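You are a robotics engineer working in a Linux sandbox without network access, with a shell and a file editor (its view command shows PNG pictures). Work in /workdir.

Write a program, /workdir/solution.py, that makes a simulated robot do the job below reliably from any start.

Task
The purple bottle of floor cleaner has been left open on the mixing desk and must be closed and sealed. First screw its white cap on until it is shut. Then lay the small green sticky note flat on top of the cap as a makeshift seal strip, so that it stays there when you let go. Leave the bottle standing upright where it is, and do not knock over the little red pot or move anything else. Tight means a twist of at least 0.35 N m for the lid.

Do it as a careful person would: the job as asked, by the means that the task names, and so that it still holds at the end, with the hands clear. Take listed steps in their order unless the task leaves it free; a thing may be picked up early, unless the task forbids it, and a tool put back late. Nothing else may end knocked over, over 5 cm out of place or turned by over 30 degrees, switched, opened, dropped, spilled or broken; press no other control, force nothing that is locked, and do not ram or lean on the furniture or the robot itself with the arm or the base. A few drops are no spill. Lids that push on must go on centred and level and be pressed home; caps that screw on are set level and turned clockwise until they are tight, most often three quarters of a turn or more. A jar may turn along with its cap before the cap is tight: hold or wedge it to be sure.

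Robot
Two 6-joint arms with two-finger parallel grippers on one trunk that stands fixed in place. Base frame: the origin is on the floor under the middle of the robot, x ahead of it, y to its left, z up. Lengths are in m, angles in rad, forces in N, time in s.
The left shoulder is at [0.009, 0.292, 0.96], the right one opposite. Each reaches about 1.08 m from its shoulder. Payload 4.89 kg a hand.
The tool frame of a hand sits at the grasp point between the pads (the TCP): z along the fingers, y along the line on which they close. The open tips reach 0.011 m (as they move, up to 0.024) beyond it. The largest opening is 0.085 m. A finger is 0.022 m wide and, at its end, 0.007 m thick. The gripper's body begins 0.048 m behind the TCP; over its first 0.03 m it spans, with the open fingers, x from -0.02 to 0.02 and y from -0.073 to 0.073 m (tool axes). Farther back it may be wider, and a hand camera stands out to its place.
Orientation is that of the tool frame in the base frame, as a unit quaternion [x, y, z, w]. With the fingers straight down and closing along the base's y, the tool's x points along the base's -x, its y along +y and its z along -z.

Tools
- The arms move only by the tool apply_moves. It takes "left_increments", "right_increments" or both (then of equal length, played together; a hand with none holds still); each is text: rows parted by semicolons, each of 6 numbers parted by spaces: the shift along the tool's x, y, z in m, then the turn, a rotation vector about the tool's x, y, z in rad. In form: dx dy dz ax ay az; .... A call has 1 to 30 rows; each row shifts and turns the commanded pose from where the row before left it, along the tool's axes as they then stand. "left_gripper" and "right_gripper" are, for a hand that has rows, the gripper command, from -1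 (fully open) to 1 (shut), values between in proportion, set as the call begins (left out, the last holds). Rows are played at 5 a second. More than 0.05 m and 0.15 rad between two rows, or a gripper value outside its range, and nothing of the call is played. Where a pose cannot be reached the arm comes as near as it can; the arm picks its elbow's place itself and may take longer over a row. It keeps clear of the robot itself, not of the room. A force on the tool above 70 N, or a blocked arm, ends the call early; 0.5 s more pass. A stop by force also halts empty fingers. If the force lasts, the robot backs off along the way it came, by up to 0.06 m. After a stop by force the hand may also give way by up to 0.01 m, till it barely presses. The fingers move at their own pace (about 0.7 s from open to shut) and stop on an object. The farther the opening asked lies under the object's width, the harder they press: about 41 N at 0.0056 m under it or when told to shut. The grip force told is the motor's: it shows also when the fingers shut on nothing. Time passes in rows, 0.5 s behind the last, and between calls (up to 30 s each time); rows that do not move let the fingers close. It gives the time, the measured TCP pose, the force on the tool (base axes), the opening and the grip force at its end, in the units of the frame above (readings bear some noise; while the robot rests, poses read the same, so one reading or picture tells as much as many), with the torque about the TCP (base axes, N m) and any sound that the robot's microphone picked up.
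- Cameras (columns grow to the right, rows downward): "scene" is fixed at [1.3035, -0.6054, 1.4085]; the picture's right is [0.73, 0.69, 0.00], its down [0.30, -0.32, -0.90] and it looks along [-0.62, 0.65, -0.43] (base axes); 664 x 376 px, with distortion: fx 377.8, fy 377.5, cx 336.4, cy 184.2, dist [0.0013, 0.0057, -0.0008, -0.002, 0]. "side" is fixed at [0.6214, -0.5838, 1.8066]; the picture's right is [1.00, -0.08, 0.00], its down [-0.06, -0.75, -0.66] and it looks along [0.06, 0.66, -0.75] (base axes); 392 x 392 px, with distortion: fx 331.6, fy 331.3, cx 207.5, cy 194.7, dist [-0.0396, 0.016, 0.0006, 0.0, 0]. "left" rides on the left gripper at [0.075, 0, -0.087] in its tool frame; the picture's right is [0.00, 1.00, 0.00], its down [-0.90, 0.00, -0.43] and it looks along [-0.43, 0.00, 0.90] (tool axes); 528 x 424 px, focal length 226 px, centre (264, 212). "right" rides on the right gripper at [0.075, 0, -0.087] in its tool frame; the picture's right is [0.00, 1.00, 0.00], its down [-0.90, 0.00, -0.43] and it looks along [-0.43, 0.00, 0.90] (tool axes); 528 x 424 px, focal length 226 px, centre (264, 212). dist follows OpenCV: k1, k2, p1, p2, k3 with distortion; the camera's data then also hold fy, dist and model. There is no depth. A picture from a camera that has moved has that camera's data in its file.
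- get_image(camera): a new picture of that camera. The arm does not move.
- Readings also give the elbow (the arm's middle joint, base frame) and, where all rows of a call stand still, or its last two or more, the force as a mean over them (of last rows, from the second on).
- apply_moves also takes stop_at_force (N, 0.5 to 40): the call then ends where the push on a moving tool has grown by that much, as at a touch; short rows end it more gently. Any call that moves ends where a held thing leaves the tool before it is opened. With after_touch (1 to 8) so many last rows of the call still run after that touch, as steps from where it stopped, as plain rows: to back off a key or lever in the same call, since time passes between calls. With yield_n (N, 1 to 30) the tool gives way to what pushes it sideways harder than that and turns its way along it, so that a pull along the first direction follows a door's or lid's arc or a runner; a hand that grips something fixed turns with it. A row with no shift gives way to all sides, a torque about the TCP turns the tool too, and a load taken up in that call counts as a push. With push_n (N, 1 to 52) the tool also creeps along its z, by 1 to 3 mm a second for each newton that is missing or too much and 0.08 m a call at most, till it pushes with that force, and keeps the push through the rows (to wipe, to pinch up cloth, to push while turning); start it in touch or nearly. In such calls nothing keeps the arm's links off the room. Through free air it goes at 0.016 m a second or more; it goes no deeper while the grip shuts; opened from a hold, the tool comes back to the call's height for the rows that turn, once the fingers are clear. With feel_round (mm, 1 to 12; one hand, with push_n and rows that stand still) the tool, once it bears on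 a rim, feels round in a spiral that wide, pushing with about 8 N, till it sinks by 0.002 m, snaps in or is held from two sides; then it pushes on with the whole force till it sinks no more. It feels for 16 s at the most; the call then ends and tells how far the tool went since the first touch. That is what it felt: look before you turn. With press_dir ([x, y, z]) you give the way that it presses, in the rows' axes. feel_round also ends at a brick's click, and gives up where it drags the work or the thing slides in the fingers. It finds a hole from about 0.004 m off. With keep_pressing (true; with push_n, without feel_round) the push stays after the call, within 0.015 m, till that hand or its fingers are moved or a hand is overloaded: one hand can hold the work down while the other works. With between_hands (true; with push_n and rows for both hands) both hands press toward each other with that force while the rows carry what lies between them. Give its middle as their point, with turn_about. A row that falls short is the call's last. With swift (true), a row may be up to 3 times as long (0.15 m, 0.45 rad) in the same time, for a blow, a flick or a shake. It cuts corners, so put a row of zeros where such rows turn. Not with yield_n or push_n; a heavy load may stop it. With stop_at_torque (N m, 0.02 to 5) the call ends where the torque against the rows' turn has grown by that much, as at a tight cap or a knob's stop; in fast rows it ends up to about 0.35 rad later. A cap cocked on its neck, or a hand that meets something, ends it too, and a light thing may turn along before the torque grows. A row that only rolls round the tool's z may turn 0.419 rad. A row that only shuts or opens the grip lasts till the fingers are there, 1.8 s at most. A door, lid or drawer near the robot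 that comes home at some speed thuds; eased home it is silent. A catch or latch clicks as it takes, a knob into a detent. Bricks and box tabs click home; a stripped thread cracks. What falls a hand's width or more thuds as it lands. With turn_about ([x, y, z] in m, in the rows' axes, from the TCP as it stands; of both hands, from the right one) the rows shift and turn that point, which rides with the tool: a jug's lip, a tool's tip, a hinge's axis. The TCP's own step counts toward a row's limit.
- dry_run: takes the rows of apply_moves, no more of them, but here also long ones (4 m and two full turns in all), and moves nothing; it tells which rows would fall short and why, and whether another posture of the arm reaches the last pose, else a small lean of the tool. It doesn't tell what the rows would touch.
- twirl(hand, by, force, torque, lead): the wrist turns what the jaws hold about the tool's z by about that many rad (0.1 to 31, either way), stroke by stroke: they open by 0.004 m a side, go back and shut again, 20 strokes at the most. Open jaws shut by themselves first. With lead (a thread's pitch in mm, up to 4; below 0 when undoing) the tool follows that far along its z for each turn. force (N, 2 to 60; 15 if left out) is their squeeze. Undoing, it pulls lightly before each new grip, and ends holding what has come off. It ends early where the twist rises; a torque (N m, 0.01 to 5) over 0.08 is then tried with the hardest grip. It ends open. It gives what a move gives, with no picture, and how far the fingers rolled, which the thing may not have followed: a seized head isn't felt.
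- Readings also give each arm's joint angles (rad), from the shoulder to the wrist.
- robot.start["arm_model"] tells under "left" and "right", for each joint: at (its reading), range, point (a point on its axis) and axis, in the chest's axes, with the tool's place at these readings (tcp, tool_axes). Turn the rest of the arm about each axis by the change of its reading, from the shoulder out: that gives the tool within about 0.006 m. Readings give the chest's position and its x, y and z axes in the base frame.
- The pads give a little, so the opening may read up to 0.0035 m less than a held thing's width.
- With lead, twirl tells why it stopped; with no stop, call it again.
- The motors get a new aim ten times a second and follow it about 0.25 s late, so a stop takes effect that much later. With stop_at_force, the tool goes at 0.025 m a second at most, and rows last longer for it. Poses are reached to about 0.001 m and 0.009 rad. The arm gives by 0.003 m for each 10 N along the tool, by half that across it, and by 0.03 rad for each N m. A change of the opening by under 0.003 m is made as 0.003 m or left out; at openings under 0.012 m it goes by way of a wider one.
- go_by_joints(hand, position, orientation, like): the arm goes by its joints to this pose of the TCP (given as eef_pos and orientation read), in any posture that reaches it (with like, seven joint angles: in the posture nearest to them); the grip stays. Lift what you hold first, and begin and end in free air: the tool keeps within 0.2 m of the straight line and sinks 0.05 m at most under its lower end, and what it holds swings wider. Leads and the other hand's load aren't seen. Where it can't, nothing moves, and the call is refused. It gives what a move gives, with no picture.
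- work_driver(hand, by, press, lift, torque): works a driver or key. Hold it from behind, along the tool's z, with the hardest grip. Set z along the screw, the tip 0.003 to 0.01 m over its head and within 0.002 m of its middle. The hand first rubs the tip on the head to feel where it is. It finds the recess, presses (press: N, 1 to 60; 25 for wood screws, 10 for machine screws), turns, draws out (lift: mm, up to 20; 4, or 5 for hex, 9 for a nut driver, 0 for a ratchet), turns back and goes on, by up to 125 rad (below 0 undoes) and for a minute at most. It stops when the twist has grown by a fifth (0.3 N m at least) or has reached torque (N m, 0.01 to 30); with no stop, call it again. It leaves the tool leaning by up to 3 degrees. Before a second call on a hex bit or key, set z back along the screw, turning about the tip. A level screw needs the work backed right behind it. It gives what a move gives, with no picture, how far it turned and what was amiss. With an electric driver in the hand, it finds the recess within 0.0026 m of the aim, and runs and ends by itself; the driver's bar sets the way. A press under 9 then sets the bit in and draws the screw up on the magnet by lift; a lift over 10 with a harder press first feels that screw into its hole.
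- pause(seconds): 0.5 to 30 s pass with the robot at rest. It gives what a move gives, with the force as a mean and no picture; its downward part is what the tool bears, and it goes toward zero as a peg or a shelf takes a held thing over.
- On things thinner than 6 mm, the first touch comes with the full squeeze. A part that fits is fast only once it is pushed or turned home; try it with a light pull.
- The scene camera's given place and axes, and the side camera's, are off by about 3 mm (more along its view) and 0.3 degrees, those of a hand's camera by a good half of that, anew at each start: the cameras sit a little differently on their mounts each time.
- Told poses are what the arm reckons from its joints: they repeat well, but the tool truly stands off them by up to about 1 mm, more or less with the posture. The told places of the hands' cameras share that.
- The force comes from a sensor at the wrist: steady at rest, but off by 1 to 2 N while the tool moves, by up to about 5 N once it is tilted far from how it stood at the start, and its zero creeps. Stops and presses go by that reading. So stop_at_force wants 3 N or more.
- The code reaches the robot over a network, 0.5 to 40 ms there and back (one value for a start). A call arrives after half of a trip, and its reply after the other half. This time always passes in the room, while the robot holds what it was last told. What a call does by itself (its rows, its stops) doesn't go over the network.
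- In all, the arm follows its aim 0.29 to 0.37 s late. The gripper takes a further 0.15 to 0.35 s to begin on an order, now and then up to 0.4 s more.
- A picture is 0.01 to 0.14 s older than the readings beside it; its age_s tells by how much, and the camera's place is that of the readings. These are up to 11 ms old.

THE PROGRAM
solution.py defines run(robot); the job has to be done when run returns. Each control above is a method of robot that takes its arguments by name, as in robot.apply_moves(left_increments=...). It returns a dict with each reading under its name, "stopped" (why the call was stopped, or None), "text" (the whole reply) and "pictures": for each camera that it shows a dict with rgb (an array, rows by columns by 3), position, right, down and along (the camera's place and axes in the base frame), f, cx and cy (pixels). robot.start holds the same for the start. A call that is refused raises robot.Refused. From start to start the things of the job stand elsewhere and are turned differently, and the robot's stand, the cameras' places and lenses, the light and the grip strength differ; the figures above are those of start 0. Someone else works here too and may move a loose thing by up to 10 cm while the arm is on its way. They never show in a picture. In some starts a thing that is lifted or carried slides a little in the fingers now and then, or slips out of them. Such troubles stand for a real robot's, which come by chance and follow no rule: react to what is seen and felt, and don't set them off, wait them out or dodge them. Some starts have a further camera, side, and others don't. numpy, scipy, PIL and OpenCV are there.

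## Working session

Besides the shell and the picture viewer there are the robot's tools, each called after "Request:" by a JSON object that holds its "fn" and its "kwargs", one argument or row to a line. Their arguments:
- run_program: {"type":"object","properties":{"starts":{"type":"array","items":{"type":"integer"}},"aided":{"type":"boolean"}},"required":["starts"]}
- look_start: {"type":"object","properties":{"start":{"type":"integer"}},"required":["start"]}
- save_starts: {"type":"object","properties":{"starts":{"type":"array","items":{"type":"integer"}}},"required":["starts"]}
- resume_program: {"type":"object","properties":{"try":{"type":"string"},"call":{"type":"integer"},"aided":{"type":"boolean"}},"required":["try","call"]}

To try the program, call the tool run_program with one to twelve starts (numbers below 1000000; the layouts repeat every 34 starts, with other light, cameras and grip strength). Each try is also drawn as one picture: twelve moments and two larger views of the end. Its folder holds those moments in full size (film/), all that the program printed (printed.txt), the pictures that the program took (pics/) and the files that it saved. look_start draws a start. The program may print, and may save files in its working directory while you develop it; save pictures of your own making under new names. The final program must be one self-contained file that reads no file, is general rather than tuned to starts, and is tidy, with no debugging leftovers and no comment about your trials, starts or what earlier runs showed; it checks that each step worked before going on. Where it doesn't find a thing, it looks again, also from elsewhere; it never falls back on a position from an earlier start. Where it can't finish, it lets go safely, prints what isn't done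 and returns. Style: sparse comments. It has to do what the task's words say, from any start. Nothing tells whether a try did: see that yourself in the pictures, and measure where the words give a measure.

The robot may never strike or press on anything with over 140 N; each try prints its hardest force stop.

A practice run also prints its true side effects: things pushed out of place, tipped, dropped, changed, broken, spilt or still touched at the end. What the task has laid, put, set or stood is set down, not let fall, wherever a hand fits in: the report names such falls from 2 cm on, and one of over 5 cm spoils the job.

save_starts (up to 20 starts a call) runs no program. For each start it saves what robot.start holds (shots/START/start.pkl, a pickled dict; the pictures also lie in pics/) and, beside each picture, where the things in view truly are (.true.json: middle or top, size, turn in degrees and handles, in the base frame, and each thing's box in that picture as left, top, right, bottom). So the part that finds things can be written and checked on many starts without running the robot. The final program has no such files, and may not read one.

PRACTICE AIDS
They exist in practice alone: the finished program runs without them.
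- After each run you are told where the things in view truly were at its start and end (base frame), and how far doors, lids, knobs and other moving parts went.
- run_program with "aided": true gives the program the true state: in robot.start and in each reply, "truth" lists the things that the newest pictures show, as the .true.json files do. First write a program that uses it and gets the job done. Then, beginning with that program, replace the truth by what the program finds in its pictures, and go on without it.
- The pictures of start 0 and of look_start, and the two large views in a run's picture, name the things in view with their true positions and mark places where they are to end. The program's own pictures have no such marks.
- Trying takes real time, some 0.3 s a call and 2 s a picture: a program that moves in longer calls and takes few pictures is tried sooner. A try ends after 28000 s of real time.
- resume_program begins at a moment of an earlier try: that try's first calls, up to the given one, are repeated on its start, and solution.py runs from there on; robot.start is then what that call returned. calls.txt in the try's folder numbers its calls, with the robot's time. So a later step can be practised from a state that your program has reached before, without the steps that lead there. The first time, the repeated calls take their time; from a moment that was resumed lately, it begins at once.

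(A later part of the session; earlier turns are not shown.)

View /workdir/v/m1.png

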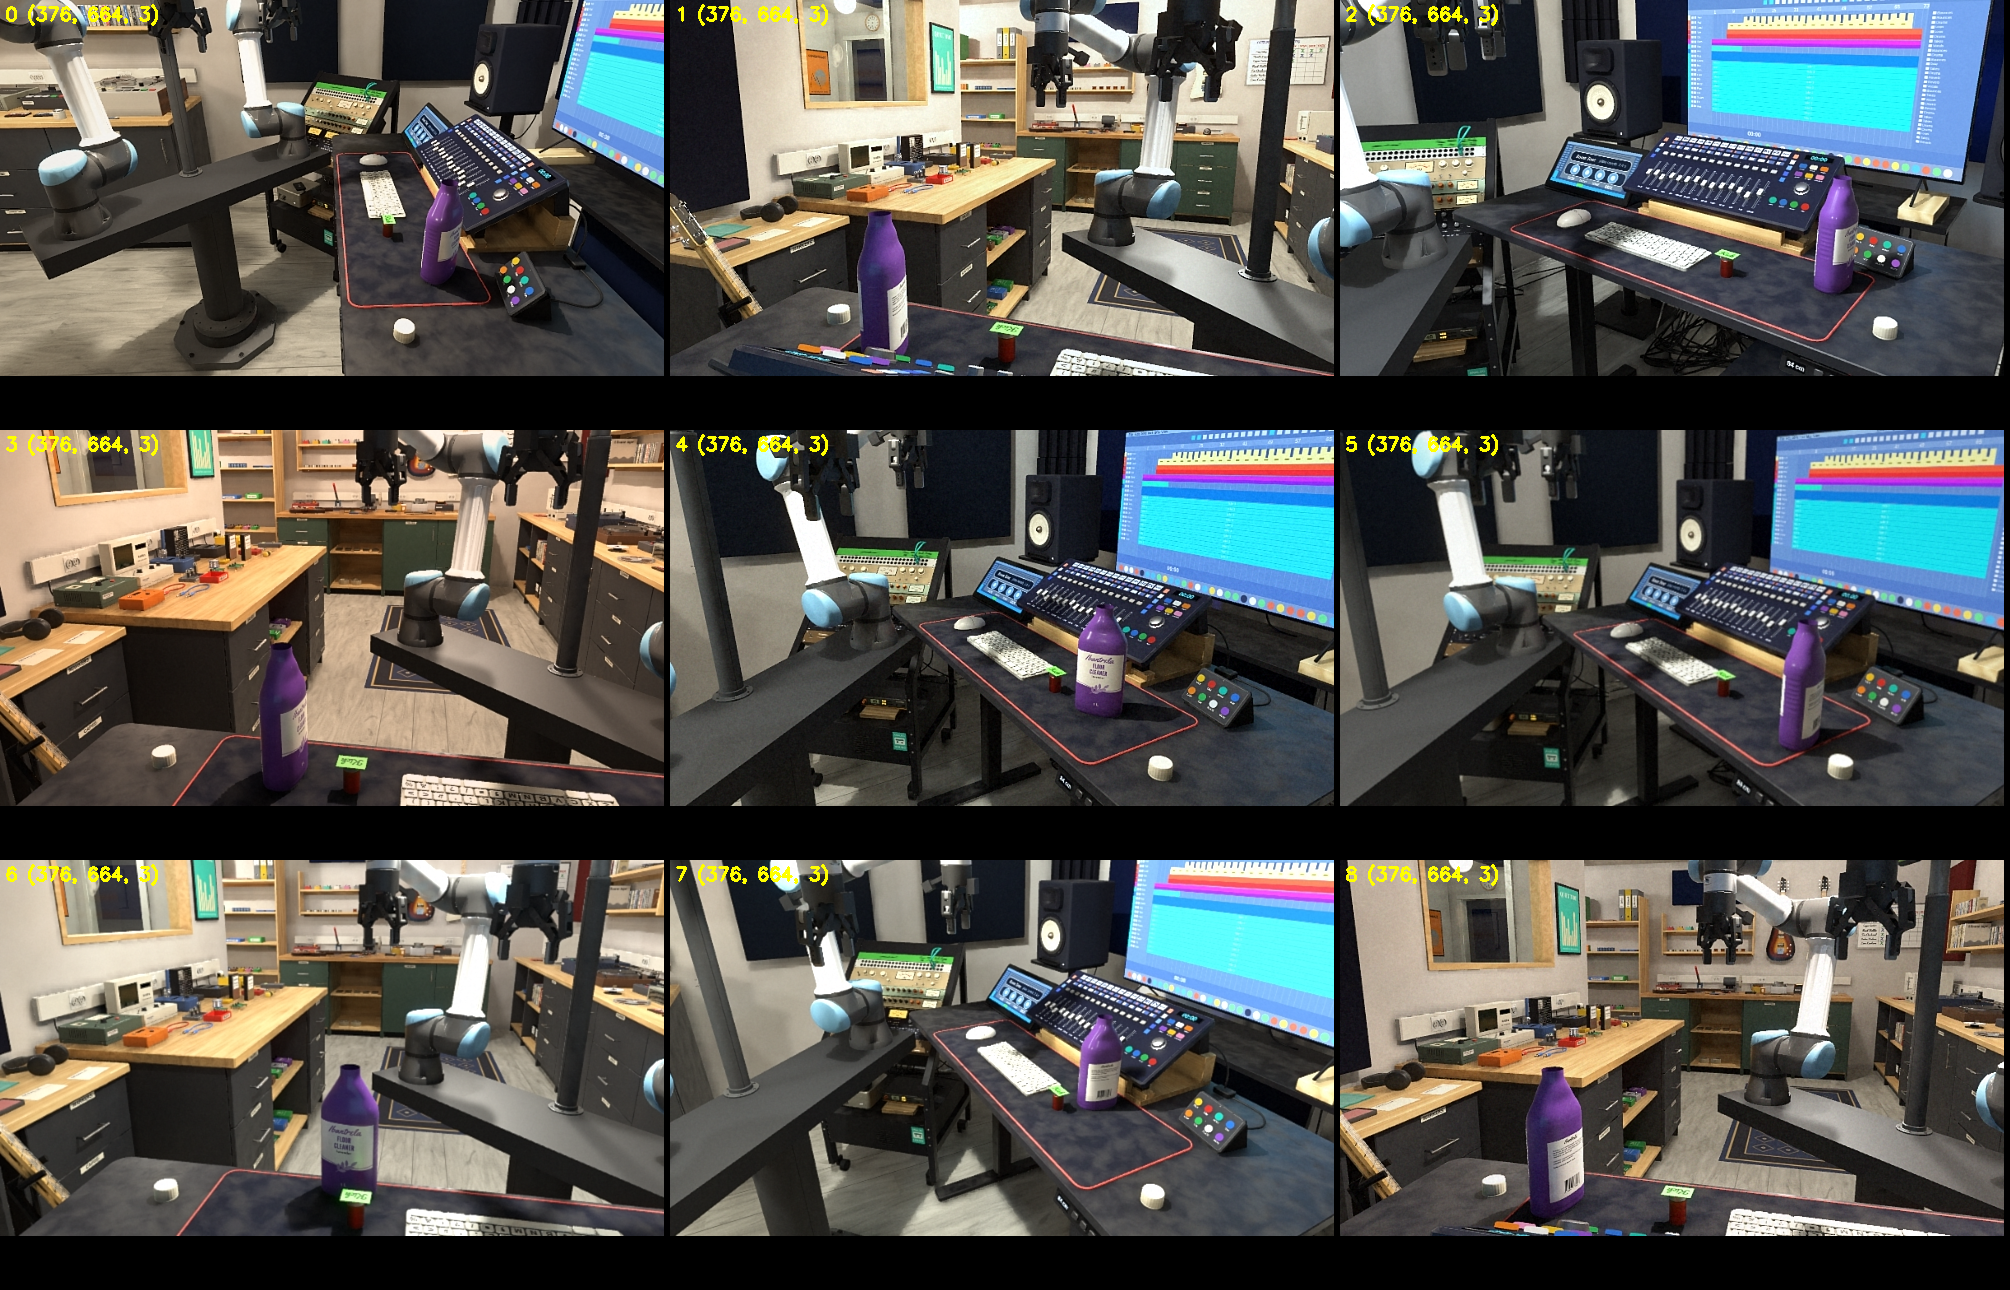

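```bash
cd /workdir; cat > crop.py <<'E'
import pickle,cv2,numpy as np,json
rows=[]
for s in [1,3,4,6,8,9]:
    d=pickle.load(open(f'shots/{s}/start.pkl','rb'))
    im=d['pictures']['scene']['rgb'][...,::-1]
    T={t['name']:t for t in json.load(open(f'shots/{s}/pics/000_scene.true.json'))['things']}
    col=[]
    for n,r,off in [('sticky note',30,10),('lid',25,0),('cleaner bottle',35,None)]:
        b=T[n]['box']; cx=(b[0]+b[2])//2; cy=(b[1]+b[3])//2+off if off is not None else b[1]+20
        c=cv2.getRectSubPix(im,(2*r,2*r),(cx,cy)); col.append(cv2.resize(c,(320,320),interpolation=cv2.INTER_CUBIC))
    rows.append(np.vstack(col))
cv2.imwrite('v/c.png',np.hstack(rows))
d=pickle.load(open(f'shots/27/start.pkl','rb'))
ims=[]
for k,p in d['pictures'].items():
    im=p['rgb'][...,::-1]; c=np.zeros((430,670,3),np.uint8); c[:im.shape[0],:im.shape[1]]=im; ims.append(c)
cv2.imwrite('v/27.png',np.vstack([np.hstack(ims[:2]),np.hstack(ims[2:])]))
print(d['text'])
E
python3 crop.py
```

```text
time_s: 0.0
left_eef_pos: [0.3874, -0.0263, 1.2282]
left_orientation: [0.0, 1.0, 0.0, 0.0]
left_ft_force: [0.0, 0.0, 0.0]
left_ft_torque: [0.0, 0.0, 0.0]
left_finger_gap: 0.0851
left_gripper_force: 0.1
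left_joint angles: [0.693, 0.129, 0.0, 1.213, 1.342, 1.571, 0.693]
left_elbow: [0.0979, 0.379, 1.381]
right_eef_pos: [0.4275, -0.508, 1.2937]
right_orientation: [-0.001, 1.0, 0.0, 0.0]
right_ft_force: [0.0, 0.0, 0.0]
right_ft_torque: [0.0, 0.0, 0.0]
right_finger_gap: 0.0851
right_gripper_force: 0.0
right_joint angles: [-0.597, -0.244, 0.0, 1.386, 1.141, 1.571, -0.599]
right_elbow: [-0.021, -0.3559, 1.3718]
chest position: [0.0, -0.0001, 0.9599]
chest axes: [[1.0, -0.0002, 0.0], [0.0002, 1.0, 0.0], [0.0, 0.0, 1.0]]
```

View /workdir/v/c.png

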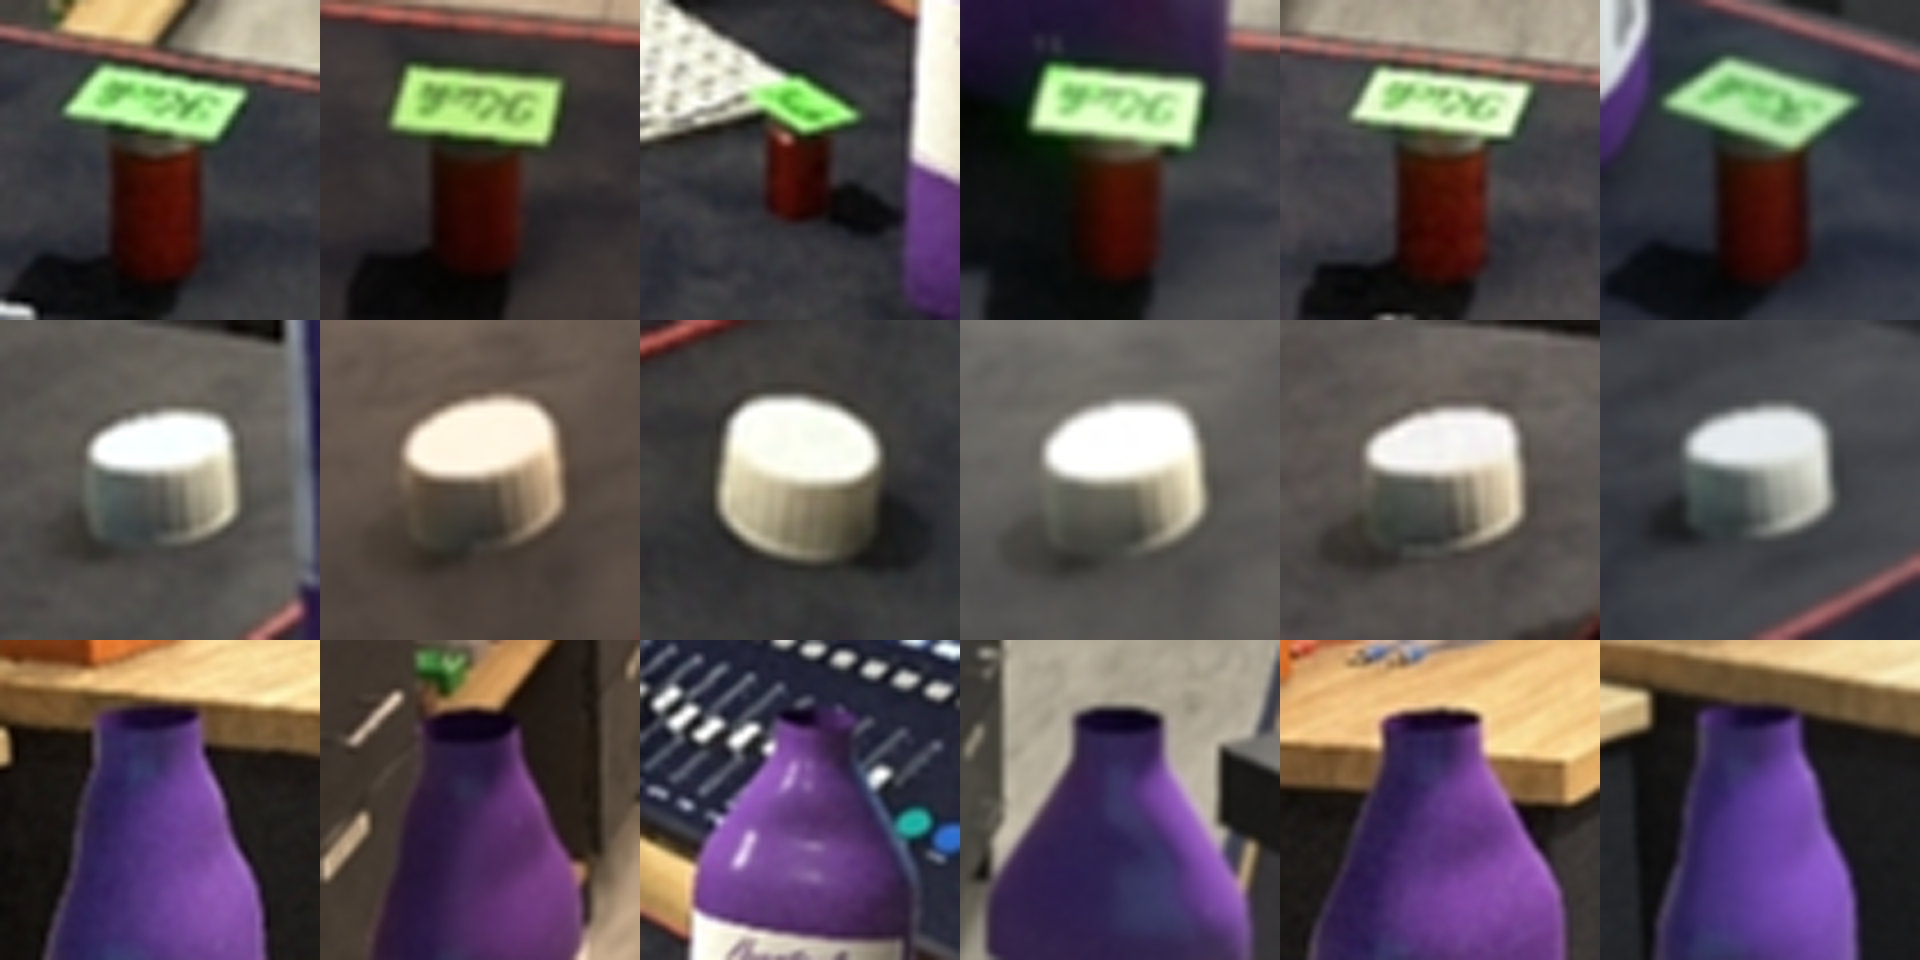

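View /workdir/v/27.png

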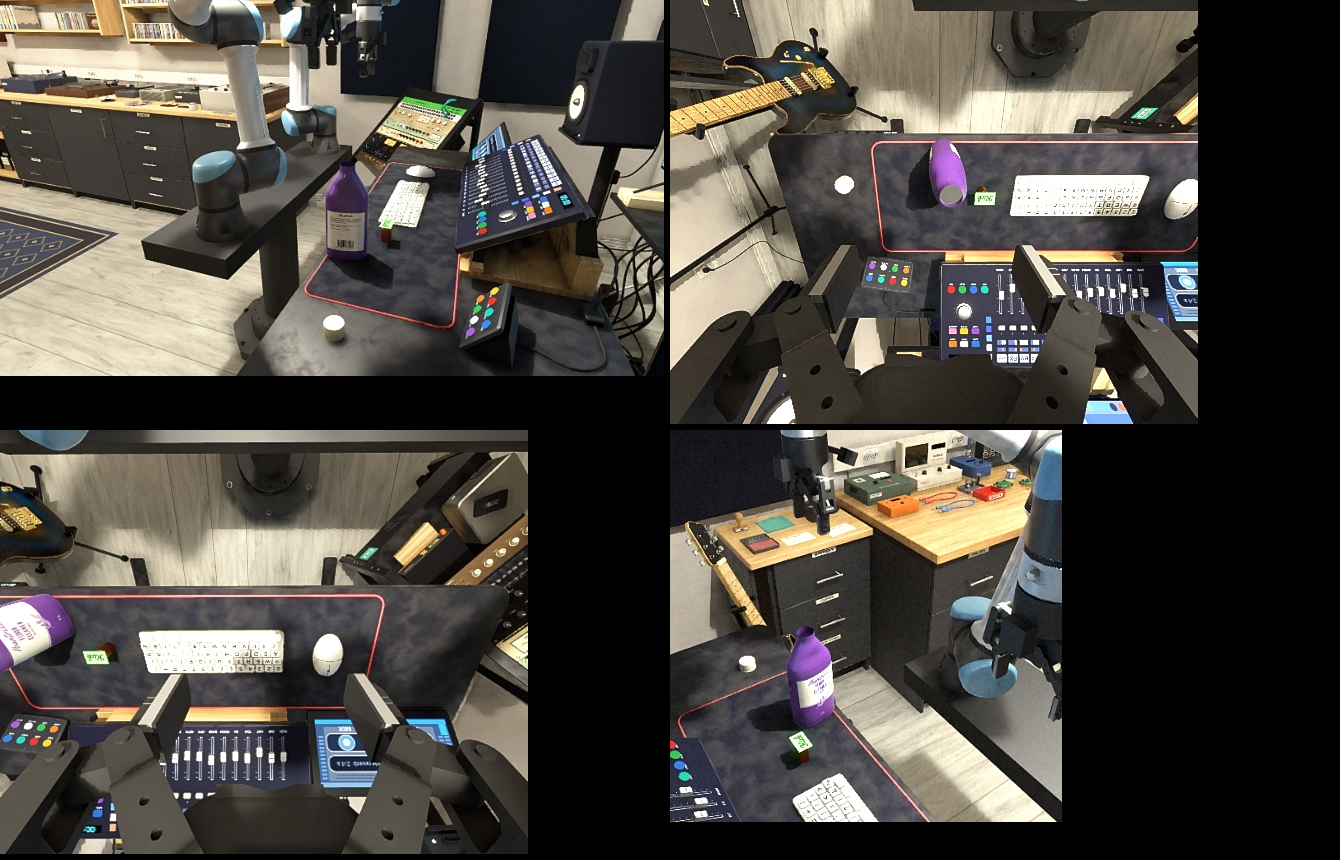

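```bash
cd /workdir; cat > kin.py <<'E'
import numpy as np
from scipy.spatial.transform import Rotation as Rot
UP = np.array([0., 0., 1.])
def unit(v):
    v = np.asarray(v, float); return v / np.linalg.norm(v)
def cross(a, b):
    return np.array([a[1]*b[2]-a[2]*b[1], a[2]*b[0]-a[0]*b[2], a[0]*b[1]-a[1]*b[0]])
def turn(axis, angle):
    x, y, z = axis
    k = np.array([[0, -z, y], [z, 0, -x], [-y, x, 0]])
    return np.eye(3) + np.sin(angle) * k + (1 - np.cos(angle)) * k @ k
def angle_about(axis, a, b):
    return np.arctan2(axis @ cross(a, b), a @ b - (a @ axis) * (b @ axis))
class Kin:
    def __init__(self, start, side):
        m = start['arm_model'][side]
        C = np.array(start['chest axes']).T; o = np.array(start['chest position'])
        k = [0, 1, 3, 4, 5, 6]
        self.q0 = np.array(m['at'])[k]; self.lim = np.array(m['range'])[k]
        self.pt = np.array(m['point'])[k] @ C.T + o
        self.ax = np.array([unit(a) for a in np.array(m['axis'])[k] @ C.T])
        self.p0 = C @ m['tcp'] + o
        self.R0 = Rot.from_matrix(C @ np.array(m['tool_axes']).T).as_matrix()
        z, n = self.R0[:, 2], self.ax[1]
        self.tool = (self.p0 - self.pt[4]) @ z
        w2 = self.p0 - self.tool * z
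        self.wrist = (w2 - self.pt[4]) @ self.ax[4]
        self.offset = (w2 - self.pt[0]) @ n
        flat = lambda v: v - (v @ n) * n
        self.upper, self.fore = flat(self.pt[2] - self.pt[1]), flat(self.pt[3] - self.pt[2])
    def chain(self, q):
        R, t, pts = np.eye(3), np.zeros(3), []
        for a, p, d in zip(self.ax, self.pt, q - self.q0):
            pts.append(R @ p + t)
            r = turn(a, d)
            t = t + R @ (p - r @ p); R = R @ r
        return R @ self.p0 + t, R @ self.R0, np.array(pts)
    def solve(self, p, R, flip):
        z = R[:, 2]; w2 = p - self.tool * z; v = w2 - self.pt[0]
        r = np.hypot(v[0], v[1])
        if r < abs(self.offset) + 0.05: return None
        h = np.arctan2(v[1], v[0]) + np.arccos(self.offset / r)
        n = np.array([np.cos(h), np.sin(h), 0.])
        d = np.zeros(6)
        d[0] = angle_about(self.ax[0], self.ax[1], n)
        R1 = turn(self.ax[0], d[0])
        c = cross(n, z)
        if np.linalg.norm(c) < 1e-3: return None
        a5 = unit(c) * np.sign(cross(self.ax[1], self.R0[:, 2]) @ self.ax[4]) * (-1 if flip else 1)
        n0 = self.ax[1]
        w1 = R1.T @ (w2 - self.wrist * a5 - self.pt[0]); w1 -= (w1 @ n0) * n0
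        l1, l2 = np.linalg.norm(self.upper), np.linalg.norm(self.fore)
        c = (w1 @ w1 - l1**2 - l2**2) / (2 * l1 * l2)
        if abs(c) > 1: return None
        d[2] = np.arccos(c) - angle_about(n0, self.upper, self.fore)
        d[1] = angle_about(n0, self.upper + turn(n0, d[2]) @ self.fore, w1)
        R3 = R1 @ turn(n0, d[1] + d[2])
        d[3] = angle_about(self.ax[3], self.ax[4], R3.T @ a5)
        R4 = R3 @ turn(self.ax[3], d[3])
        d[4] = angle_about(self.ax[4], self.R0[:, 2], R4.T @ z)
        R5 = R4 @ turn(self.ax[4], d[4])
        d[5] = angle_about(self.ax[5], self.R0[:, 0], R5.T @ R[:, 0])
        mid = self.lim.mean(1)
        q = (self.q0 + d - mid + np.pi) % (2 * np.pi) - np.pi + mid
        return q if np.all((q > self.lim[:, 0]) & (q < self.lim[:, 1])) else None
def aim(heading, dip, roll=0.):
    """tool z at heading, dip below level; roll 0: jaws close level, camera on top"""
    z = np.array([np.cos(heading)*np.cos(dip), np.sin(heading)*np.cos(dip), -np.sin(dip)])
    y = np.array([np.sin(heading), -np.cos(heading), 0.])
    return np.column_stack([cross(y, z), y, z]) @ turn(UP, roll)
E
cat > reach.py <<'E'
import pickle,json,numpy as np
from kin import *
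def truth(s):
    import glob
    th={}
    for f in sorted(glob.glob(f'shots/{s}/pics/*.true.json')):
        for t in json.load(open(f))['things']: th[t['name']]=t
    return th
if __name__=='__main__':
  d=pickle.load(open('shots/0/start.pkl','rb'))
  for side in ['left','right']:
    K=Kin(d,side); print(K.tool,K.wrist,K.offset,np.linalg.norm(K.upper),np.linalg.norm(K.fore))
    print(K.solve(K.p0,K.R0,False),K.solve(K.p0,K.R0,True),K.q0)
    R=aim(0.3,0.5,1.0);p=np.array([0.8,0.1,1.0])
    for fl in (0,1):
        q=K.solve(p,R,fl); 
        if q is not None: a,b,_=K.chain(q); print(q,a-p,np.abs(b-R).max())
  print(aim(0,0.5))
  for s in range(34):
    d=pickle.load(open(f'shots/{s}/start.pkl','rb'));T=truth(s)
    b=np.array(T['cleaner bottle']['centre']);b[2]=1.09
    c=np.array(T['lid']['centre']);c[2]=0.858
    out=f'{s:2d} '
    for side,tgt in [('right',c),('right',b),('left',b)]:
        K=Kin(d,side); out+='|'
        for dip in [15,25,35,45,60,90]:
            ok=[]
            for h in range(-100,141,4):
                R=aim(np.radians(h),np.radians(dip)); q=K.solve(tgt-0.008*R[:,2],R,False)
                if q is not None and q[2]>0.25: ok.append(h)
            out+= f' {ok[0]:4d},{ok[-1]:3d}' if ok else '     -   '
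    print(out)
E
python3 reach.py
```

```text
0.2420169007334287 0.1000490830614989 -0.13403149635900302 0.4249882481446777 0.3919294676049945
[ 0.37909    -0.17928551  1.25788778  1.07885117  1.57115     0.37279997] [ 0.37909     0.31696367  0.71931154  4.17811675 -1.57122104 -2.76879268] [ 0.37909 -0.17925  1.25786  1.07879  1.57115  0.3728 ]
[0.41470344 0.72164615 1.52151332 3.18799525 2.18325788 2.53554663] [-4.90532054e-05  1.03537335e-04 -3.81532631e-05] 5.526765516233878e-05
[ 0.41470344  0.83694655  0.85541598 -0.50439435 -2.18332891 -0.60604603] [-8.00631135e-06  1.38322319e-04  5.24529850e-05] 5.476587783720399e-05
0.24205180448782943 -0.10005591170987063 0.13398474451509074 0.42499217312085374 0.391965945585024
[ 0.39584    -0.16838042  1.27454394  1.10572983  1.56957     0.3953199 ] [ 0.39584     0.33043088  0.72685881  4.19844866 -1.56966803 -2.74627275] [ 0.39584 -0.16825  1.27444  1.10584  1.56957  0.39532]
[ 0.51369174  0.83886649  1.31357748  3.21351274  1.75830036 -2.03775151] [-5.31512531e-05  5.15659843e-05 -8.19894576e-05] 7.25214396078977e-05
[ 0.51369174  0.96486368  0.6025887  -0.51307151 -1.75839839  1.10384114] [5.27880766e-05 2.45196470e-05 8.87396451e-05] 7.307048981775033e-05
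[[ 0.47942554  0.          0.87758256]
 [ 0.         -1.          0.        ]
 [ 0.87758256  0.         -0.47942554]]
 0 |  -24, 64  -32, 72  -32, 72  -32, 68  -12, 48     -   |    0, 60    0, 60    8, 52     -        -        -   |  -80, 24  -76, 28  -68, 24  -60, 16     -        -   
 1 |  -60, 96  -60, 96  -60,100  -60,100  -60,100     -   |  -36,100  -36, 96  -32, 92  -28, 88   -8, 72     -   | -100, 56 -100, 56 -100, 56  -96, 52  -88, 44     -   
 2 |  -24, 64  -32, 72  -32, 72  -32, 68  -12, 48     -   |   36, 48    8, 48   28, 32     -        -        -   |  -60, 12  -60, 12  -56,  8  -36,-24     -        -   
 3 |  -48, 88  -56, 92  -56, 92  -56, 92  -52, 88     -   |  -56,108  -56,108  -52,108  -52,108  -48,104     -   | -100, 60 -100, 60 -100, 60 -100, 60 -100, 56     -   
 4 |  -60, 96  -60, 96  -60,100  -60,100  -60,100     -   |  -48,108  -44,108  -40,108  -36,104  -28, 96     -   | -100, 68 -100, 68 -100, 68 -100, 68 -100, 68 -100,140
 5 |  -48, 88  -56, 92  -56, 92  -56, 92  -52, 88     -   |  -52, 96  -52, 96  -48, 92  -44, 88  -32, 76     -   |  -96, 28  -92, 32  -88, 28  -80, 20  -56, -4     -   
 6 |  -48, 88  -56, 92  -56, 92  -56, 92  -52, 88     -   |  -60,124  -64,128  -68,132  -68,136  -76,140 -100,140| -100, 72 -100, 76 -100, 80 -100, 84 -100, 96 -100,140
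 7 |  -24, 64  -32, 72  -32, 72  -32, 68  -12, 48     -   |   -4, 80   -4, 80    0, 72   16, 60     -        -   |  -92, 68  -96, 68  -96, 64  -92, 64  -88, 56     -   
 8 |  -48, 88  -56, 92  -56, 92  -56, 92  -52, 88     -   |  -52, 96  -52, 96  -48, 96  -44, 92  -32, 84     -   |  -96, 40  -96, 40  -92, 36  -88, 32  -72, 12     -   
 9 |  -48, 88  -56, 92  -56, 92  -56, 92  -52, 88     -   |  -56,108  -56,112  -52,112  -52,112  -48,108     -   | -100, 60 -100, 60 -100, 60 -100, 60 -100, 60     -   
10 |  -48, 88  -56, 92  -56, 92  -56, 92  -52, 88     -   |  -52,100  -52,104  -48,100  -44,100  -36, 92     -   | -100, 52 -100, 52 -100, 48 -100, 48  -92, 36     -   
11 |  -60, 96  -60, 96  -60,100  -60,100  -60,100     -   |  -60,120  -64,124  -64,128  -68,128  -72,132 -100,140| -100, 64 -100, 68 -100, 72 -100, 72 -100, 80 -100,140
12 |  -48, 88  -56, 92  -56, 92  -56, 92  -52, 88     -   |  -60,100  -56,100  -56,100  -52,100  -48, 92     -   | -100, 40 -100, 40  -96, 36  -92, 32  -76, 16     -   
13 |  -48, 88  -56, 92  -56, 92  -56, 92  -52, 88     -   |  -56,108  -56,112  -52,112  -52,112  -48,108     -   | -100, 60 -100, 60 -100, 60 -100, 60 -100, 60     -   
14 |  -48, 88  -56, 92  -56, 92  -56, 92  -52, 88     -   |  -28,104  -28,104  -28,100  -20, 96   -4, 76     -   | -100, 72 -100, 76 -100, 76 -100, 80 -100, 84 -100,140
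15 |  -24, 64  -32, 72  -32, 72  -32, 68  -12, 48     -   |  -32, 84  -36, 84  -32, 76  -24, 72    8, 36     -   |  -72, 12  -72, 12  -68,  8  -52, -8     -        -   
16 |  -28, 84  -36, 84  -40, 80  -40, 80  -28, 68     -   |   -4, 72   -4, 72    0, 64   32, 44     -        -   |  -88, 48  -88, 48  -84, 44  -76, 40  -60, 20     -   
17 |  -40, 84  -48, 84  -52, 84  -52, 80  -44, 72     -   |  -32,104  -32,100  -28, 96  -24, 92   -4, 72     -   | -100, 68 -100, 68 -100, 68 -100, 68 -100, 64     -   
18 |  -24, 64  -32, 72  -32, 72  -32, 68  -12, 48     -   |  -24, 92  -24, 88  -20, 84  -12, 76     -        -   |  -92, 52  -92, 52  -92, 48  -88, 44  -72, 28     -   
19 |  -40, 84  -48, 84  -52, 84  -52, 80  -44, 72     -   |  -64,100  -64,100  -60,100  -60,100  -52, 96     -   | -100, 32 -100, 32  -96, 32  -88, 24  -72,  4     -   
20 |  -60, 96  -60, 96  -60,100  -60,100  -60,100     -   |  -36,108  -36,108  -32,104  -24,100  -12, 84     -   | -100, 72 -100, 76 -100, 76 -100, 80 -100, 84 -100,140
21 |  -28, 84  -36, 84  -40, 80  -40, 80  -28, 68     -   |  -12, 88  -16, 88  -12, 80    0, 72     -        -   |  -96, 64  -96, 64  -96, 60  -92, 56  -88, 52     -   
22 |  -48, 88  -56, 92  -56, 92  -56, 92  -52, 88     -   |  -64,108  -64,112  -64,112  -64,112  -60,112     -   | -100, 52 -100, 52 -100, 48 -100, 44 -100, 40     -   
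23 |  -48, 88  -56, 92  -56, 92  -56, 92  -52, 88     -   |  -40, 92  -40, 92  -40, 88  -32, 84  -16, 64     -   |  -92, 32  -92, 36  -88, 32  -80, 24  -56,  4     -   
24 |  -40, 84  -48, 84  -52, 84  -52, 80  -44, 72     -   |  -24, 92  -24, 92  -24, 84  -16, 76   28, 44     -   |  -96, 56  -96, 56  -92, 52  -88, 48  -80, 36     -   
25 |  -40, 84  -48, 84  -52, 84  -52, 80  -44, 72     -   |  -32, 96  -36, 92  -32, 88  -24, 84   -4, 60     -   |  -96, 52  -96, 52  -92, 48  -88, 44  -76, 32     -   
26 |  -40, 84  -48, 84  -52, 84  -52, 80  -44, 72     -   |  -64,108  -68,112  -68,112  -68,112  -68,112 -100,140| -100, 48 -100, 44 -100, 44 -100, 40  -96, 32     -   
27 | -100,140 -100,140 -100,140 -100,140 -100,140 -100,140| -100,140 -100,140 -100,140 -100,140 -100,140 -100,140| -100,-20 -100,-16 -100,-20 -100,-28     -        -   
28 |  -40, 84  -48, 84  -52, 84  -52, 80  -44, 72     -   |  -56,104  -56,104  -52,104  -48,104  -44, 96     -   | -100, 56 -100, 52 -100, 52 -100, 48  -96, 40     -   
29 |  -28, 84  -36, 84  -40, 80  -40, 80  -28, 68     -   |  -52,100  -48,100  -48,100  -44, 96  -32, 88     -   | -100, 52 -100, 52 -100, 48  -96, 44  -88, 36     -   
30 |  -40, 84  -48, 84  -52, 84  -52, 80  -44, 72     -   |  -60, 96  -60, 96  -60, 96  -56, 92  -48, 88     -   |  -92, 16  -88, 20  -84, 16  -76,  8     -        -   
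31 |  -60, 96  -60, 96  -60,100  -60,100  -60,100     -   |  -20, 88  -20, 84  -16, 80   -8, 68     -        -   |  -92, 48  -92, 48  -88, 44  -84, 40  -68, 20     -   
32 |  -48, 88  -56, 92  -56, 92  -56, 92  -52, 88     -   |  -56,108  -56,108  -56,108  -56,108  -52,108     -   | -100, 56 -100, 56 -100, 56 -100, 52 -100, 48     -   
33 |  -60, 96  -60, 96  -60,100  -60,100  -60,100     -   |  -20, 88  -20, 84  -16, 80   -8, 68     -        -   |  -92, 52  -92, 52  -88, 48  -84, 44  -72, 28     -   
```

```bash
cd /workdir; cat > arm.py <<'E'
import time, pickle, cv2
class Arm:
    def __init__(self, robot, side):
        self.robot, self.side, self.kin = robot, side, Kin(robot.start, side)
        self.read(robot.start)
    def read(self, r):
        s = self.side; self.last = r
        self.p = np.array(r[s + '_eef_pos']); self.R = Rot.from_quat(r[s + '_orientation']).as_matrix()
        self.F = np.array(r[s + '_ft_force']); self.T = np.array(r[s + '_ft_torque'])
        self.gap = r[s + '_finger_gap']; self.q = np.array(r[s + '_joint angles'])[[0, 1, 3, 4, 5, 6]]
        return r
    def rows(self, rows, grip=None, **kw):
        kw[self.side + '_increments'] = '; '.join(' '.join('%.6f' % v for v in r) for r in rows)
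        if grip is not None: kw[self.side + '_gripper'] = float(grip)
        return self.read(self.robot.apply_moves(**kw))
    def line(self, p, R=None, step=0.04, rot=0.12, **kw):
        R = self.R if R is None else R
        w = Rot.from_matrix(self.R.T @ R).as_rotvec()
        n = int(max(1, np.ceil(np.linalg.norm(p - self.p) / step), np.ceil(np.linalg.norm(w) / rot)))
        rows = [np.r_[(self.R @ Rot.from_rotvec(w * i / n).as_matrix()).T @ (p - self.p) / n, w / n] for i in range(n)]
        for i in range(0, n, 30): r = self.rows(rows[i:i + 30], **kw)
        return r
    def joints(self, p, R, flip):
        q = self.kin.solve(p, R, flip)
        return self.read(self.robot.go_by_joints(hand=self.side, position=[float(v) for v in p], orientation=[float(v) for v in Rot.from_matrix(R).as_quat()], like=[float(v) for v in np.insert(q, 2, 0)]))
    def show(self, tag):
        print(tag, 't', self.last['time_s'], 'p', self.p, 'F', self.F, 'T', self.T, 'gap', self.gap, self.last[self.side + '_gripper_force'], 'stop', self.last['stopped'], {k: v for k, v in self.last.items() if k not in self.robot.start and k != 'truth'})
def tr(r, name):
    for t in r['truth']:
        if t['name'] == name: return t
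E
cat > e1.py <<'E'
def run(robot):
    np.set_printoptions(precision=4, suppress=True)
    A = Arm(robot, 'right')
    print(robot.start['truth'])
    cap = np.array(tr(robot.start, 'lid')['centre']); bot = np.array(tr(robot.start, 'cleaner bottle')['centre'])
    R = aim(np.radians(25), np.radians(28)); z = R[:, 2]
    g = cap + UP * 0.006
    p = g - 0.008 * z
    r = A.line(p - 0.12 * z + UP * 0.05, R); A.show('pre'); print(r['text'], list(r['pictures']))
    robot.get_image(camera='right')
    A.line(p - 0.06 * z, R); A.show('pre2')
    r = robot.get_image(camera='right'); print(r.keys(), r['text'])
    A.line(p, R, step=0.015); A.show('at'); print(p)
    robot.get_image(camera='right')
    A.rows([np.zeros(6)], grip=1); A.show('grip')
    robot.get_image(camera='right')
    A.line(p + UP * 0.05, R, step=0.02); A.show('lift')
    robot.get_image(camera='right')
    top = bot + UP * 0.124
    pb = top + UP * 0.018 - 0.008 * z
    A.line(A.p - z * 0.1 + UP * 0.33); 
    A.line(pb - 0.10 * z + UP * 0.0, R); A.show('look')
    robot.get_image(camera='right')
    A.line(pb - 0.06 * z + UP * 0.0, R); A.show('look')
    robot.get_image(camera='right')
    A.line(pb + UP * 0.01, R, step=0.02); A.show('over'); print(pb)
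    r = robot.get_image(camera='right'); print(r['truth'])
    A.line(pb - UP * 0.025, R, step=0.003, stop_at_force=5); A.show('down'); print(A.last['text'])
    r = robot.get_image(camera='right'); print(r['truth'])
    r = robot.get_image(camera='scene'); print(r['truth'])
E
cat kin.py arm.py e1.py > solution.py
```

```text
(no output)
```

Request:
{"fn": "run_program", "kwargs": {
  "starts": [4],
  "aided": true
}}

```text
start 4: the program ran to its end; ended at 22 s after 20 calls; force stops 0; side effects: floor cleaner/cap is still touched; picture: runs/003_start4/film.png
truly, at the start (base frame, m): cleaner bottle middle [0.805, 0.083, 0.968], turned -6.0 degrees; sticky note middle [0.7, 0.148, 0.894], turned -45.0 degrees; lid middle [0.926, -0.106, 0.853], turned -45.0 degrees
truly, at the end (base frame, m): cleaner bottle middle [0.805, 0.083, 0.968], turned -6.0 degrees; sticky note middle [0.7, 0.148, 0.894], turned -45.0 degrees; lid middle [0.792, 0.056, 1.115], turned -42.0 degrees; earplug pot middle [0.7, 0.148, 0.869], turned -45.0 degrees; controller record button middle [0.91, 0.251, 0.956], slid to -0.0 (shut 0.0, open 0.003); controller play button middle [0.89, 0.27, 0.956], slid to -0.0 (shut 0.0, open 0.003); controller stop button middle [0.87, 0.29, 0.956], slid to -0.0 (shut 0.0, open 0.003); controller rewind button middle [0.85, 0.31, 0.956], slid to -0.0 (shut 0.0, open 0.003); jog wheel middle [0.919, 0.304, 0.986], turned to 0.0 degrees (shut 0.0, open 270.0); master fader middle [0.828, 0.344, 0.965], slid to 0.0425 (shut 0.0, open 0.085); controller bounce button middle [0.968, 0.313, 1.007], slid to -0.0 (shut 0.0, open 0.003); controller click button middle [0.948, 0.333, 1.007], slid to -0.0 (shut 0.0, open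 0.003); reverb fader middle [0.799, 0.353, 0.956], slid to 0.0255 (shut 0.0, open 0.085); keypad talk button middle [1.018, 0.181, 0.902], slid to -0.0 (shut 0.0, open 0.003); keypad lamp button middle [1.001, 0.169, 0.875], slid to -0.0 (shut 0.0, open 0.003); keypad dim button middle [1.036, 0.155, 0.902], slid to -0.0 (shut 0.0, open 0.003)
truly, parts that move: desk down button slides from 0 (shut) to 3 (open) mm: -0 at the start, -0 to -0 on the way, -0 at the end; desk up button slides from 0 (shut) to 3 (open) mm: -0 at the start, -0 to -0 on the way, -0 at the end; keypad mute button slides from 0 (shut) to 3 (open) mm: -0 at the start, -0 to -0 on the way, -0 at the end; keypad slate button slides from 0 (shut) to 3 (open) mm: -0 at the start, -0 to -0 on the way, -0 at the end; keypad sub button slides from 0 (shut) to 3 (open) mm: -0 at the start, -0 to -0 on the way, -0 at the end; keypad cue button slides from 0 (shut) to 3 (open) mm: -0 at the start, -0 to -0 on the way, -0 at the end; keypad mono button slides from 0 (shut) to 3 (open) mm: -0 at the start, -0 to -0 on the way, -0 at the end; keypad lamp button slides from 0 (shut) to 3 (open) mm: -0 at the start, -0 to -0 on the way, -0 at the end
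24], 'yaw': -42.0, 'tilt': 3, 'foot_top_z': [1.102, 1.129]}, {'name': 'earplug pot', 'centre': [0.7, 0.148, 0.869], 'size': [0.029, 0.029, 0.05], 'yaw': -45.0, 'tilt': 0, 'foot_top_z': [0.844, 0.894]}, {'name': 'controller record button', 'centre': [0.91, 0.251, 0.956], 'handles': [[0.909, 0.25, 0.958]], 'moves': 'slides', 'axis': [0.36, 0.36, -0.86], 'now': -0.0, 'shut_open': [0.0, 0.003]}, {'name': 'controller play button', 'centre': [0.89, 0.27, 0.956], 'handles': [[0.889, 0.269, 0.958]], 'moves': 'slides', 'axis': [0.36, 0.36, -0.86], 'now': -0.0, 'shut_open': [0.0, 0.003]}, {'name': 'controller stop button', 'centre': [0.87, 0.29, 0.956], 'handles': [[0.869, 0.289, 0.958]], 'moves': 'slides', 'axis': [0.36, 0.36, -0.86], 'now': -0.0, 'shut_open': [0.0, 0.003]}, {'name': 'controller rewind button', 'centre': [0.85, 0.31, 0.956], 'handles': [[0.849, 0.309, 0.958]], 'moves': 'slides', 'axis': [0.36, 0.36, -0.86], 'now': -0.0, 'shut_open': [0.0, 0.003]}, {'name': 'jog wheel', 'centre': [0.919, 0.304, 0.986], 'handles': [[0.919, 0.304, 0.987]], 'moves': 'turns', 'axis': [0.36, 0.36, -0.86], 'pivot': [0.922, 0.306, 0.981], 'now': 0.0, 'shut_open': [0.0, 270.0]}, {'name': 'master fader', 'centre': [0.828, 0.344, 0.965], 'handles': [[0.828, 0.343, 0.966]], 'moves': 'slides', 'axis': [0.61, 0.61, 0.51], 'now': 0.0425, 'shut_open': [0.0, 0.085]}, {'name': 'controller bounce button', 'centre': [0.968, 0.313, 1.007], 'handles': [[0.967, 0.312, 1.01]], 'moves': 'slides', 'axis': [0.36, 0.36, -0.86], 'now': -0.0, 'shut_open': [0.0, 0.003]}, {'name': 'controller click button', 'centre': [0.948, 0.333, 1.007], 'handles': [[0.947, 0.332, 1.01]], 'moves': 'slides', 'axis': [0.36, 0.36, -0.86], 'now': -0.0, 'shut_open': [0.0, 0.003]}, {'name': 'reverb fader', 'centre': [0.799, 0.353,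 0.956], 'handles': [[0.798, 0.352, 0.958]], 'moves': 'slides', 'axis': [0.61, 0.61, 0.51], 'now': 0.0255, 'shut_open': [0.0, 0.085]}, {'name': 'keypad talk button', 'centre': [1.018, 0.181, 0.902], 'handles': [[1.016, 0.18, 0.904]], 'moves': 'slides', 'axis': [0.65, 0.45, -0.62], 'now': -0.0, 'shut_open': [0.0, 0.003]}, {'name': 'keypad lamp button', 'centre': [1.001, 0.169, 0.875], 'handles': [[0.999, 0.168, 0.877]], 'moves': 'slides', 'axis': [0.65, 0.45, -0.62], 'now': -0.0, 'shut_open': [0.0, 0.003]}, {'name': 'keypad dim button', 'centre': [1.036, 0.155, 0.902], 'handles': [[1.035, 0.154, 0.904]], 'moves': 'slides', 'axis': [0.65, 0.45, -0.62], 'now': -0.0, 'shut_open': [0.0, 0.003]}]
```

```bash
cd /workdir; ls runs/003_start4 runs/003_start4/pics; cut -c1-500 runs/003_start4/printed.txt | head -80; cat runs/003_start4/calls.txt | cut -c1-200
```

```text
runs/003_start4:
calls.txt
film
film.png
pics
printed.txt
solution.py

runs/003_start4/pics:
000_left.json
000_left.png
000_right.json
000_right.png
000_scene.json
000_scene.png
000_side.json
000_side.png
003_right.json
003_right.png
005_right.json
005_right.png
007_right.json
007_right.png
009_right.json
009_right.png
012_right.json
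012_right.png
016_right.json
016_right.png
018_right.json
018_right.png
020_right.json
020_right.png
023_right.json
023_right.png
024_scene.json
024_scene.png
[{'name': 'cleaner bottle', 'centre': [0.805, 0.083, 0.968], 'size': [0.1, 0.062, 0.248], 'yaw': -6.0, 'tilt': 0, 'foot_top_z': [0.844, 1.092]}, {'name': 'sticky note', 'centre': [0.7, 0.148, 0.894], 'size': [0.046, 0.03, 0.0], 'yaw': -45.0, 'tilt': 0, 'foot_top_z': [0.894, 0.894]}, {'name': 'lid', 'centre': [0.926, -0.106, 0.853], 'size': [0.04, 0.04, 0.024], 'yaw': -45.0, 'tilt': 0, 'foot_top_z': [0.841, 0.865]}]
pre t 5.5 p [ 0.8231 -0.154   0.9692] F [-1.3 -0.7 -0.6] T [ 0.14 -0.11 -0.02] gap 0.0853 0.1 stop None {"right joints allow a turn about the tool's z of": [0.0, -5.934]}
time_s: 5.5
left_eef_pos: [0.3328, 0.2, 1.3068]
left_orientation: [0.0, 1.0, 0.0, 0.001]
left_ft_force: [0.0, -0.4, 0.0]
left_ft_torque: [0.06, -0.02, 0.0]
left_finger_gap: 0.0853
left_gripper_force: 0.1
left_joint angles: [0.286, -0.297, 0.0, 1.384, 1.089, 1.571, 0.286]
left_elbow: [-0.0609, 0.448, 1.367]
right_eef_pos: [0.8231, -0.154, 0.9692]
right_orientation: [0.837, 0.186, 0.502, -0.113]
right_ft_force: [-1.3, -0.7, -0.6]
right_ft_torque: [0.14, -0.11, -0.02]
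right_finger_gap: 0.0853
right_gripper_force: 0.1
right_joint angles: [0.072, 0.688, 0.0, 1.724, 3.466, 1.246, 2.965]
right_elbow: [0.3289, -0.3941, 1.2881]
right joints allow a turn about the tool's z of: [0.0, -5.934]
chest position: [0.0001, 0.0001, 0.96]
chest axes: [[1.0, 0.0001, 0.0], [-0.0001, 1.0, -0.0001], [0.0, 0.0001, 1.0]] []
pre2 t 6.8 p [ 0.8718 -0.1317  0.8904] F [-1.5 -0.7 -0.5] T [ 0.13 -0.11 -0.02] gap 0.0853 0.1 stop None {"right joints allow a turn about the tool's z of": [0.0, -5.934]}
dict_keys(['stopped', 'text', 'taken', 'truth', 'pictures']) taken
at t 8.4 p [ 0.9201 -0.109   0.8637] F [-1.2 -1.1 -1. ] T [ 0.19 -0.16  0.02] gap 0.0853 0.0 stop None {"right joints allow a turn about the tool's z of": [0.0, -5.934]}
[ 0.9196 -0.109   0.8628]
grip t 10.5 p [ 0.9201 -0.1091  0.8634] F [-1.3 -0.8 -0.8] T [ 0.14 -0.13  0.  ] gap 0.0392 27.0 stop None {'left_mean force': [0.27, 0.02, 0.07], 'right_mean force': [-1.25, -0.81, -0.95], "right joints allow a turn about the tool's z of": [0.0, -5.934]}
lift t 11.8 p [ 0.9192 -0.1091  0.9124] F [-1.1 -1.4 -1.1] T [ 0.2  -0.14  0.06] gap 0.0392 27.1 stop None {"right joints allow a turn about the tool's z of": [0.0, -5.934]}
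look t 16.4 p [ 0.7539 -0.0125  1.1973] F [-1.4 -0.9 -0.6] T [ 0.15 -0.11  0.01] gap 0.0392 26.3 stop None {'right hand out of reach, approached as far as the arm can': 'row 6 (row 6: joint 6 at its end (1 is at the shoulder); short by 0.039 m and 0.035 rad)', "right joints allow a turn about the tool's z of": [0.0, -6.109]}
look t 17.6 p [0.7531 0.0087 1.1787] F [-0.4 -1.4 -0.2] T [0.16 0.   0.12] gap 0.0392 26.7 stop None {'right hand out of reach, approached as far as the arm can': 'row 2 (row 2: joint 6 at its end (1 is at the shoulder); short by 0.031 m and 0.035 rad)', "right joints allow a turn about the tool's z of": [0.0, -6.109]}
over t 18.9 p [0.7728 0.0358 1.1557] F [-0.7 -0.9 -0.9] T [ 0.18 -0.1   0.04] gap 0.0392 26.8 stop None {'right hand out of reach, approached as far as the arm can': 'row 3 (row 3: joint 6 at its end (1 is at the shoulder); short by 0.01 m and 0.035 rad)', "right joints allow a turn about the tool's z of": [0.0, -6.109]}
[0.7986 0.08   1.1138]
[{'name': 'cleaner bottle', 'centre': [0.805, 0.083, 0.968], 'size': [0.1, 0.062, 0.248], 'yaw': -6.0, 'tilt': 0, 'foot_top_z': [0.844, 1.092]}, {'name': 'sticky note', 'centre': [0.7, 0.148, 0.894], 'size': [0.046, 0.03, 0.0], 'yaw': -45.0, 'tilt': 0, 'foot_top_z': [0.894, 0.894]}, {'name': 'lid', 'centre': [0.779, 0.038, 1.145], 'size': [0.04, 0.04, 0.024], 'yaw': -42.0, 'tilt': 3, 'foot_top_z': [1.132, 1.159]}, {'name': 'earplug pot', 'centre': [0.7, 0.148, 0.869], 'size': [0.029, 0.029, 0.05
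down t 22.4 p [0.7858 0.0535 1.1258] F [-1.2 -1.  -0.9] T [ 0.16 -0.09  0.05] gap 0.0392 26.5 stop None {'right hand out of reach, approached as far as the arm can': 'row 14 (row 14: joint 6 at its end (1 is at the shoulder); short by 0.004 m and 0.035 rad)', "right joints allow a turn about the tool's z of": [0.0, -6.109]}
time_s: 22.4
left_eef_pos: [0.3327, 0.1999, 1.3068]
left_orientation: [0.0, 1.0, 0.0, 0.001]
left_ft_force: [0.0, 0.4, 0.5]
left_ft_torque: [-0.06, -0.03, -0.01]
left_finger_gap: 0.0853
left_gripper_force: 0.1
left_joint angles: [0.286, -0.297, 0.0, 1.384, 1.089, 1.571, 0.286]
left_elbow: [-0.0609, 0.448, 1.367]
right_eef_pos: [0.7858, 0.0535, 1.1258]
right_orientation: [0.831, 0.218, 0.502, -0.097]
right_ft_force: [-1.2, -1.0, -0.9]
right_ft_torque: [0.16, -0.09, 0.05]
right_finger_gap: 0.0392
right_gripper_force: 26.5
right_joint angles: [0.414, 0.59, 0.0, 1.4, 3.065, 1.539, 3.061]
right_elbow: [0.2741, -0.3181, 1.3129]
right hand out of reach, approached as far as the arm can: row 14 (row 14: joint 6 at its end (1 is at the shoulder); short by 0.004 m and 0.035 rad)
right joints allow a turn about the tool's z of: [0.0, -6.109]
chest position: [0.0, -0.0, 0.96]
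chest axes: [[1.0, 0.0, 0.0], [0.0, 1.0, 0.0], [0.0, 0.0, 1.0]]
[{'name': 'cleaner bottle', 'centre': [0.805, 0.083, 0.968], 'size': [0.1, 0.062, 0.248], 'yaw': -6.0, 'tilt': 0, 'foot_top_z': [0.844, 1.092]}, {'name': 'sticky note', 'centre': [0.7, 0.148, 0.894], 'size': [0.046, 0.03, 0.0], 'yaw': -45.0, 'tilt': 0, 'foot_top_z': [0.894, 0.894]}, {'name': 'lid', 'centre': [0.792, 0.056, 1.115], 'size': [0.04, 0.04, 0.024], 'yaw': -42.0, 'tilt': 3, 'foot_top_z': [1.102, 1.129]}, {'name': 'earplug pot', 'centre': [0.7, 0.148, 0.869], 'size': [0.029, 0.029, 0.05
[{'name': 'cleaner bottle', 'centre': [0.805, 0.083, 0.968], 'size': [0.1, 0.062, 0.248], 'yaw': -6.0, 'tilt': 0, 'foot_top_z': [0.844, 1.092]}, {'name': 'sticky note', 'centre': [0.7, 0.148, 0.894], 'size': [0.046, 0.03, 0.0], 'yaw': -45.0, 'tilt': 0, 'foot_top_z': [0.894, 0.894]}, {'name': 'lid', 'centre': [0.792, 0.056, 1.115], 'size': [0.04, 0.04, 0.024], 'yaw': -42.0, 'tilt': 3, 'foot_top_z': [1.102, 1.129]}, {'name': 'earplug pot', 'centre': [0.7, 0.148, 0.869], 'size': [0.029, 0.029, 0.05
1 5.5 s apply_moves
2 5.5 s get_image
3 6.8 s apply_moves
4 6.9 s get_image
5 8.4 s apply_moves
6 8.4 s get_image
7 10.5 s apply_moves
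8 10.6 s get_image
9 11.8 s apply_moves
10 11.9 s get_image
11 14.6 s apply_moves
12 16.4 s apply_moves
13 16.5 s get_image
14 17.6 s apply_moves
15 17.6 s get_image
16 18.9 s apply_moves
17 18.9 s get_image
18 22.4 s apply_moves
19 22.4 s get_image
20 22.4 s get_image
```

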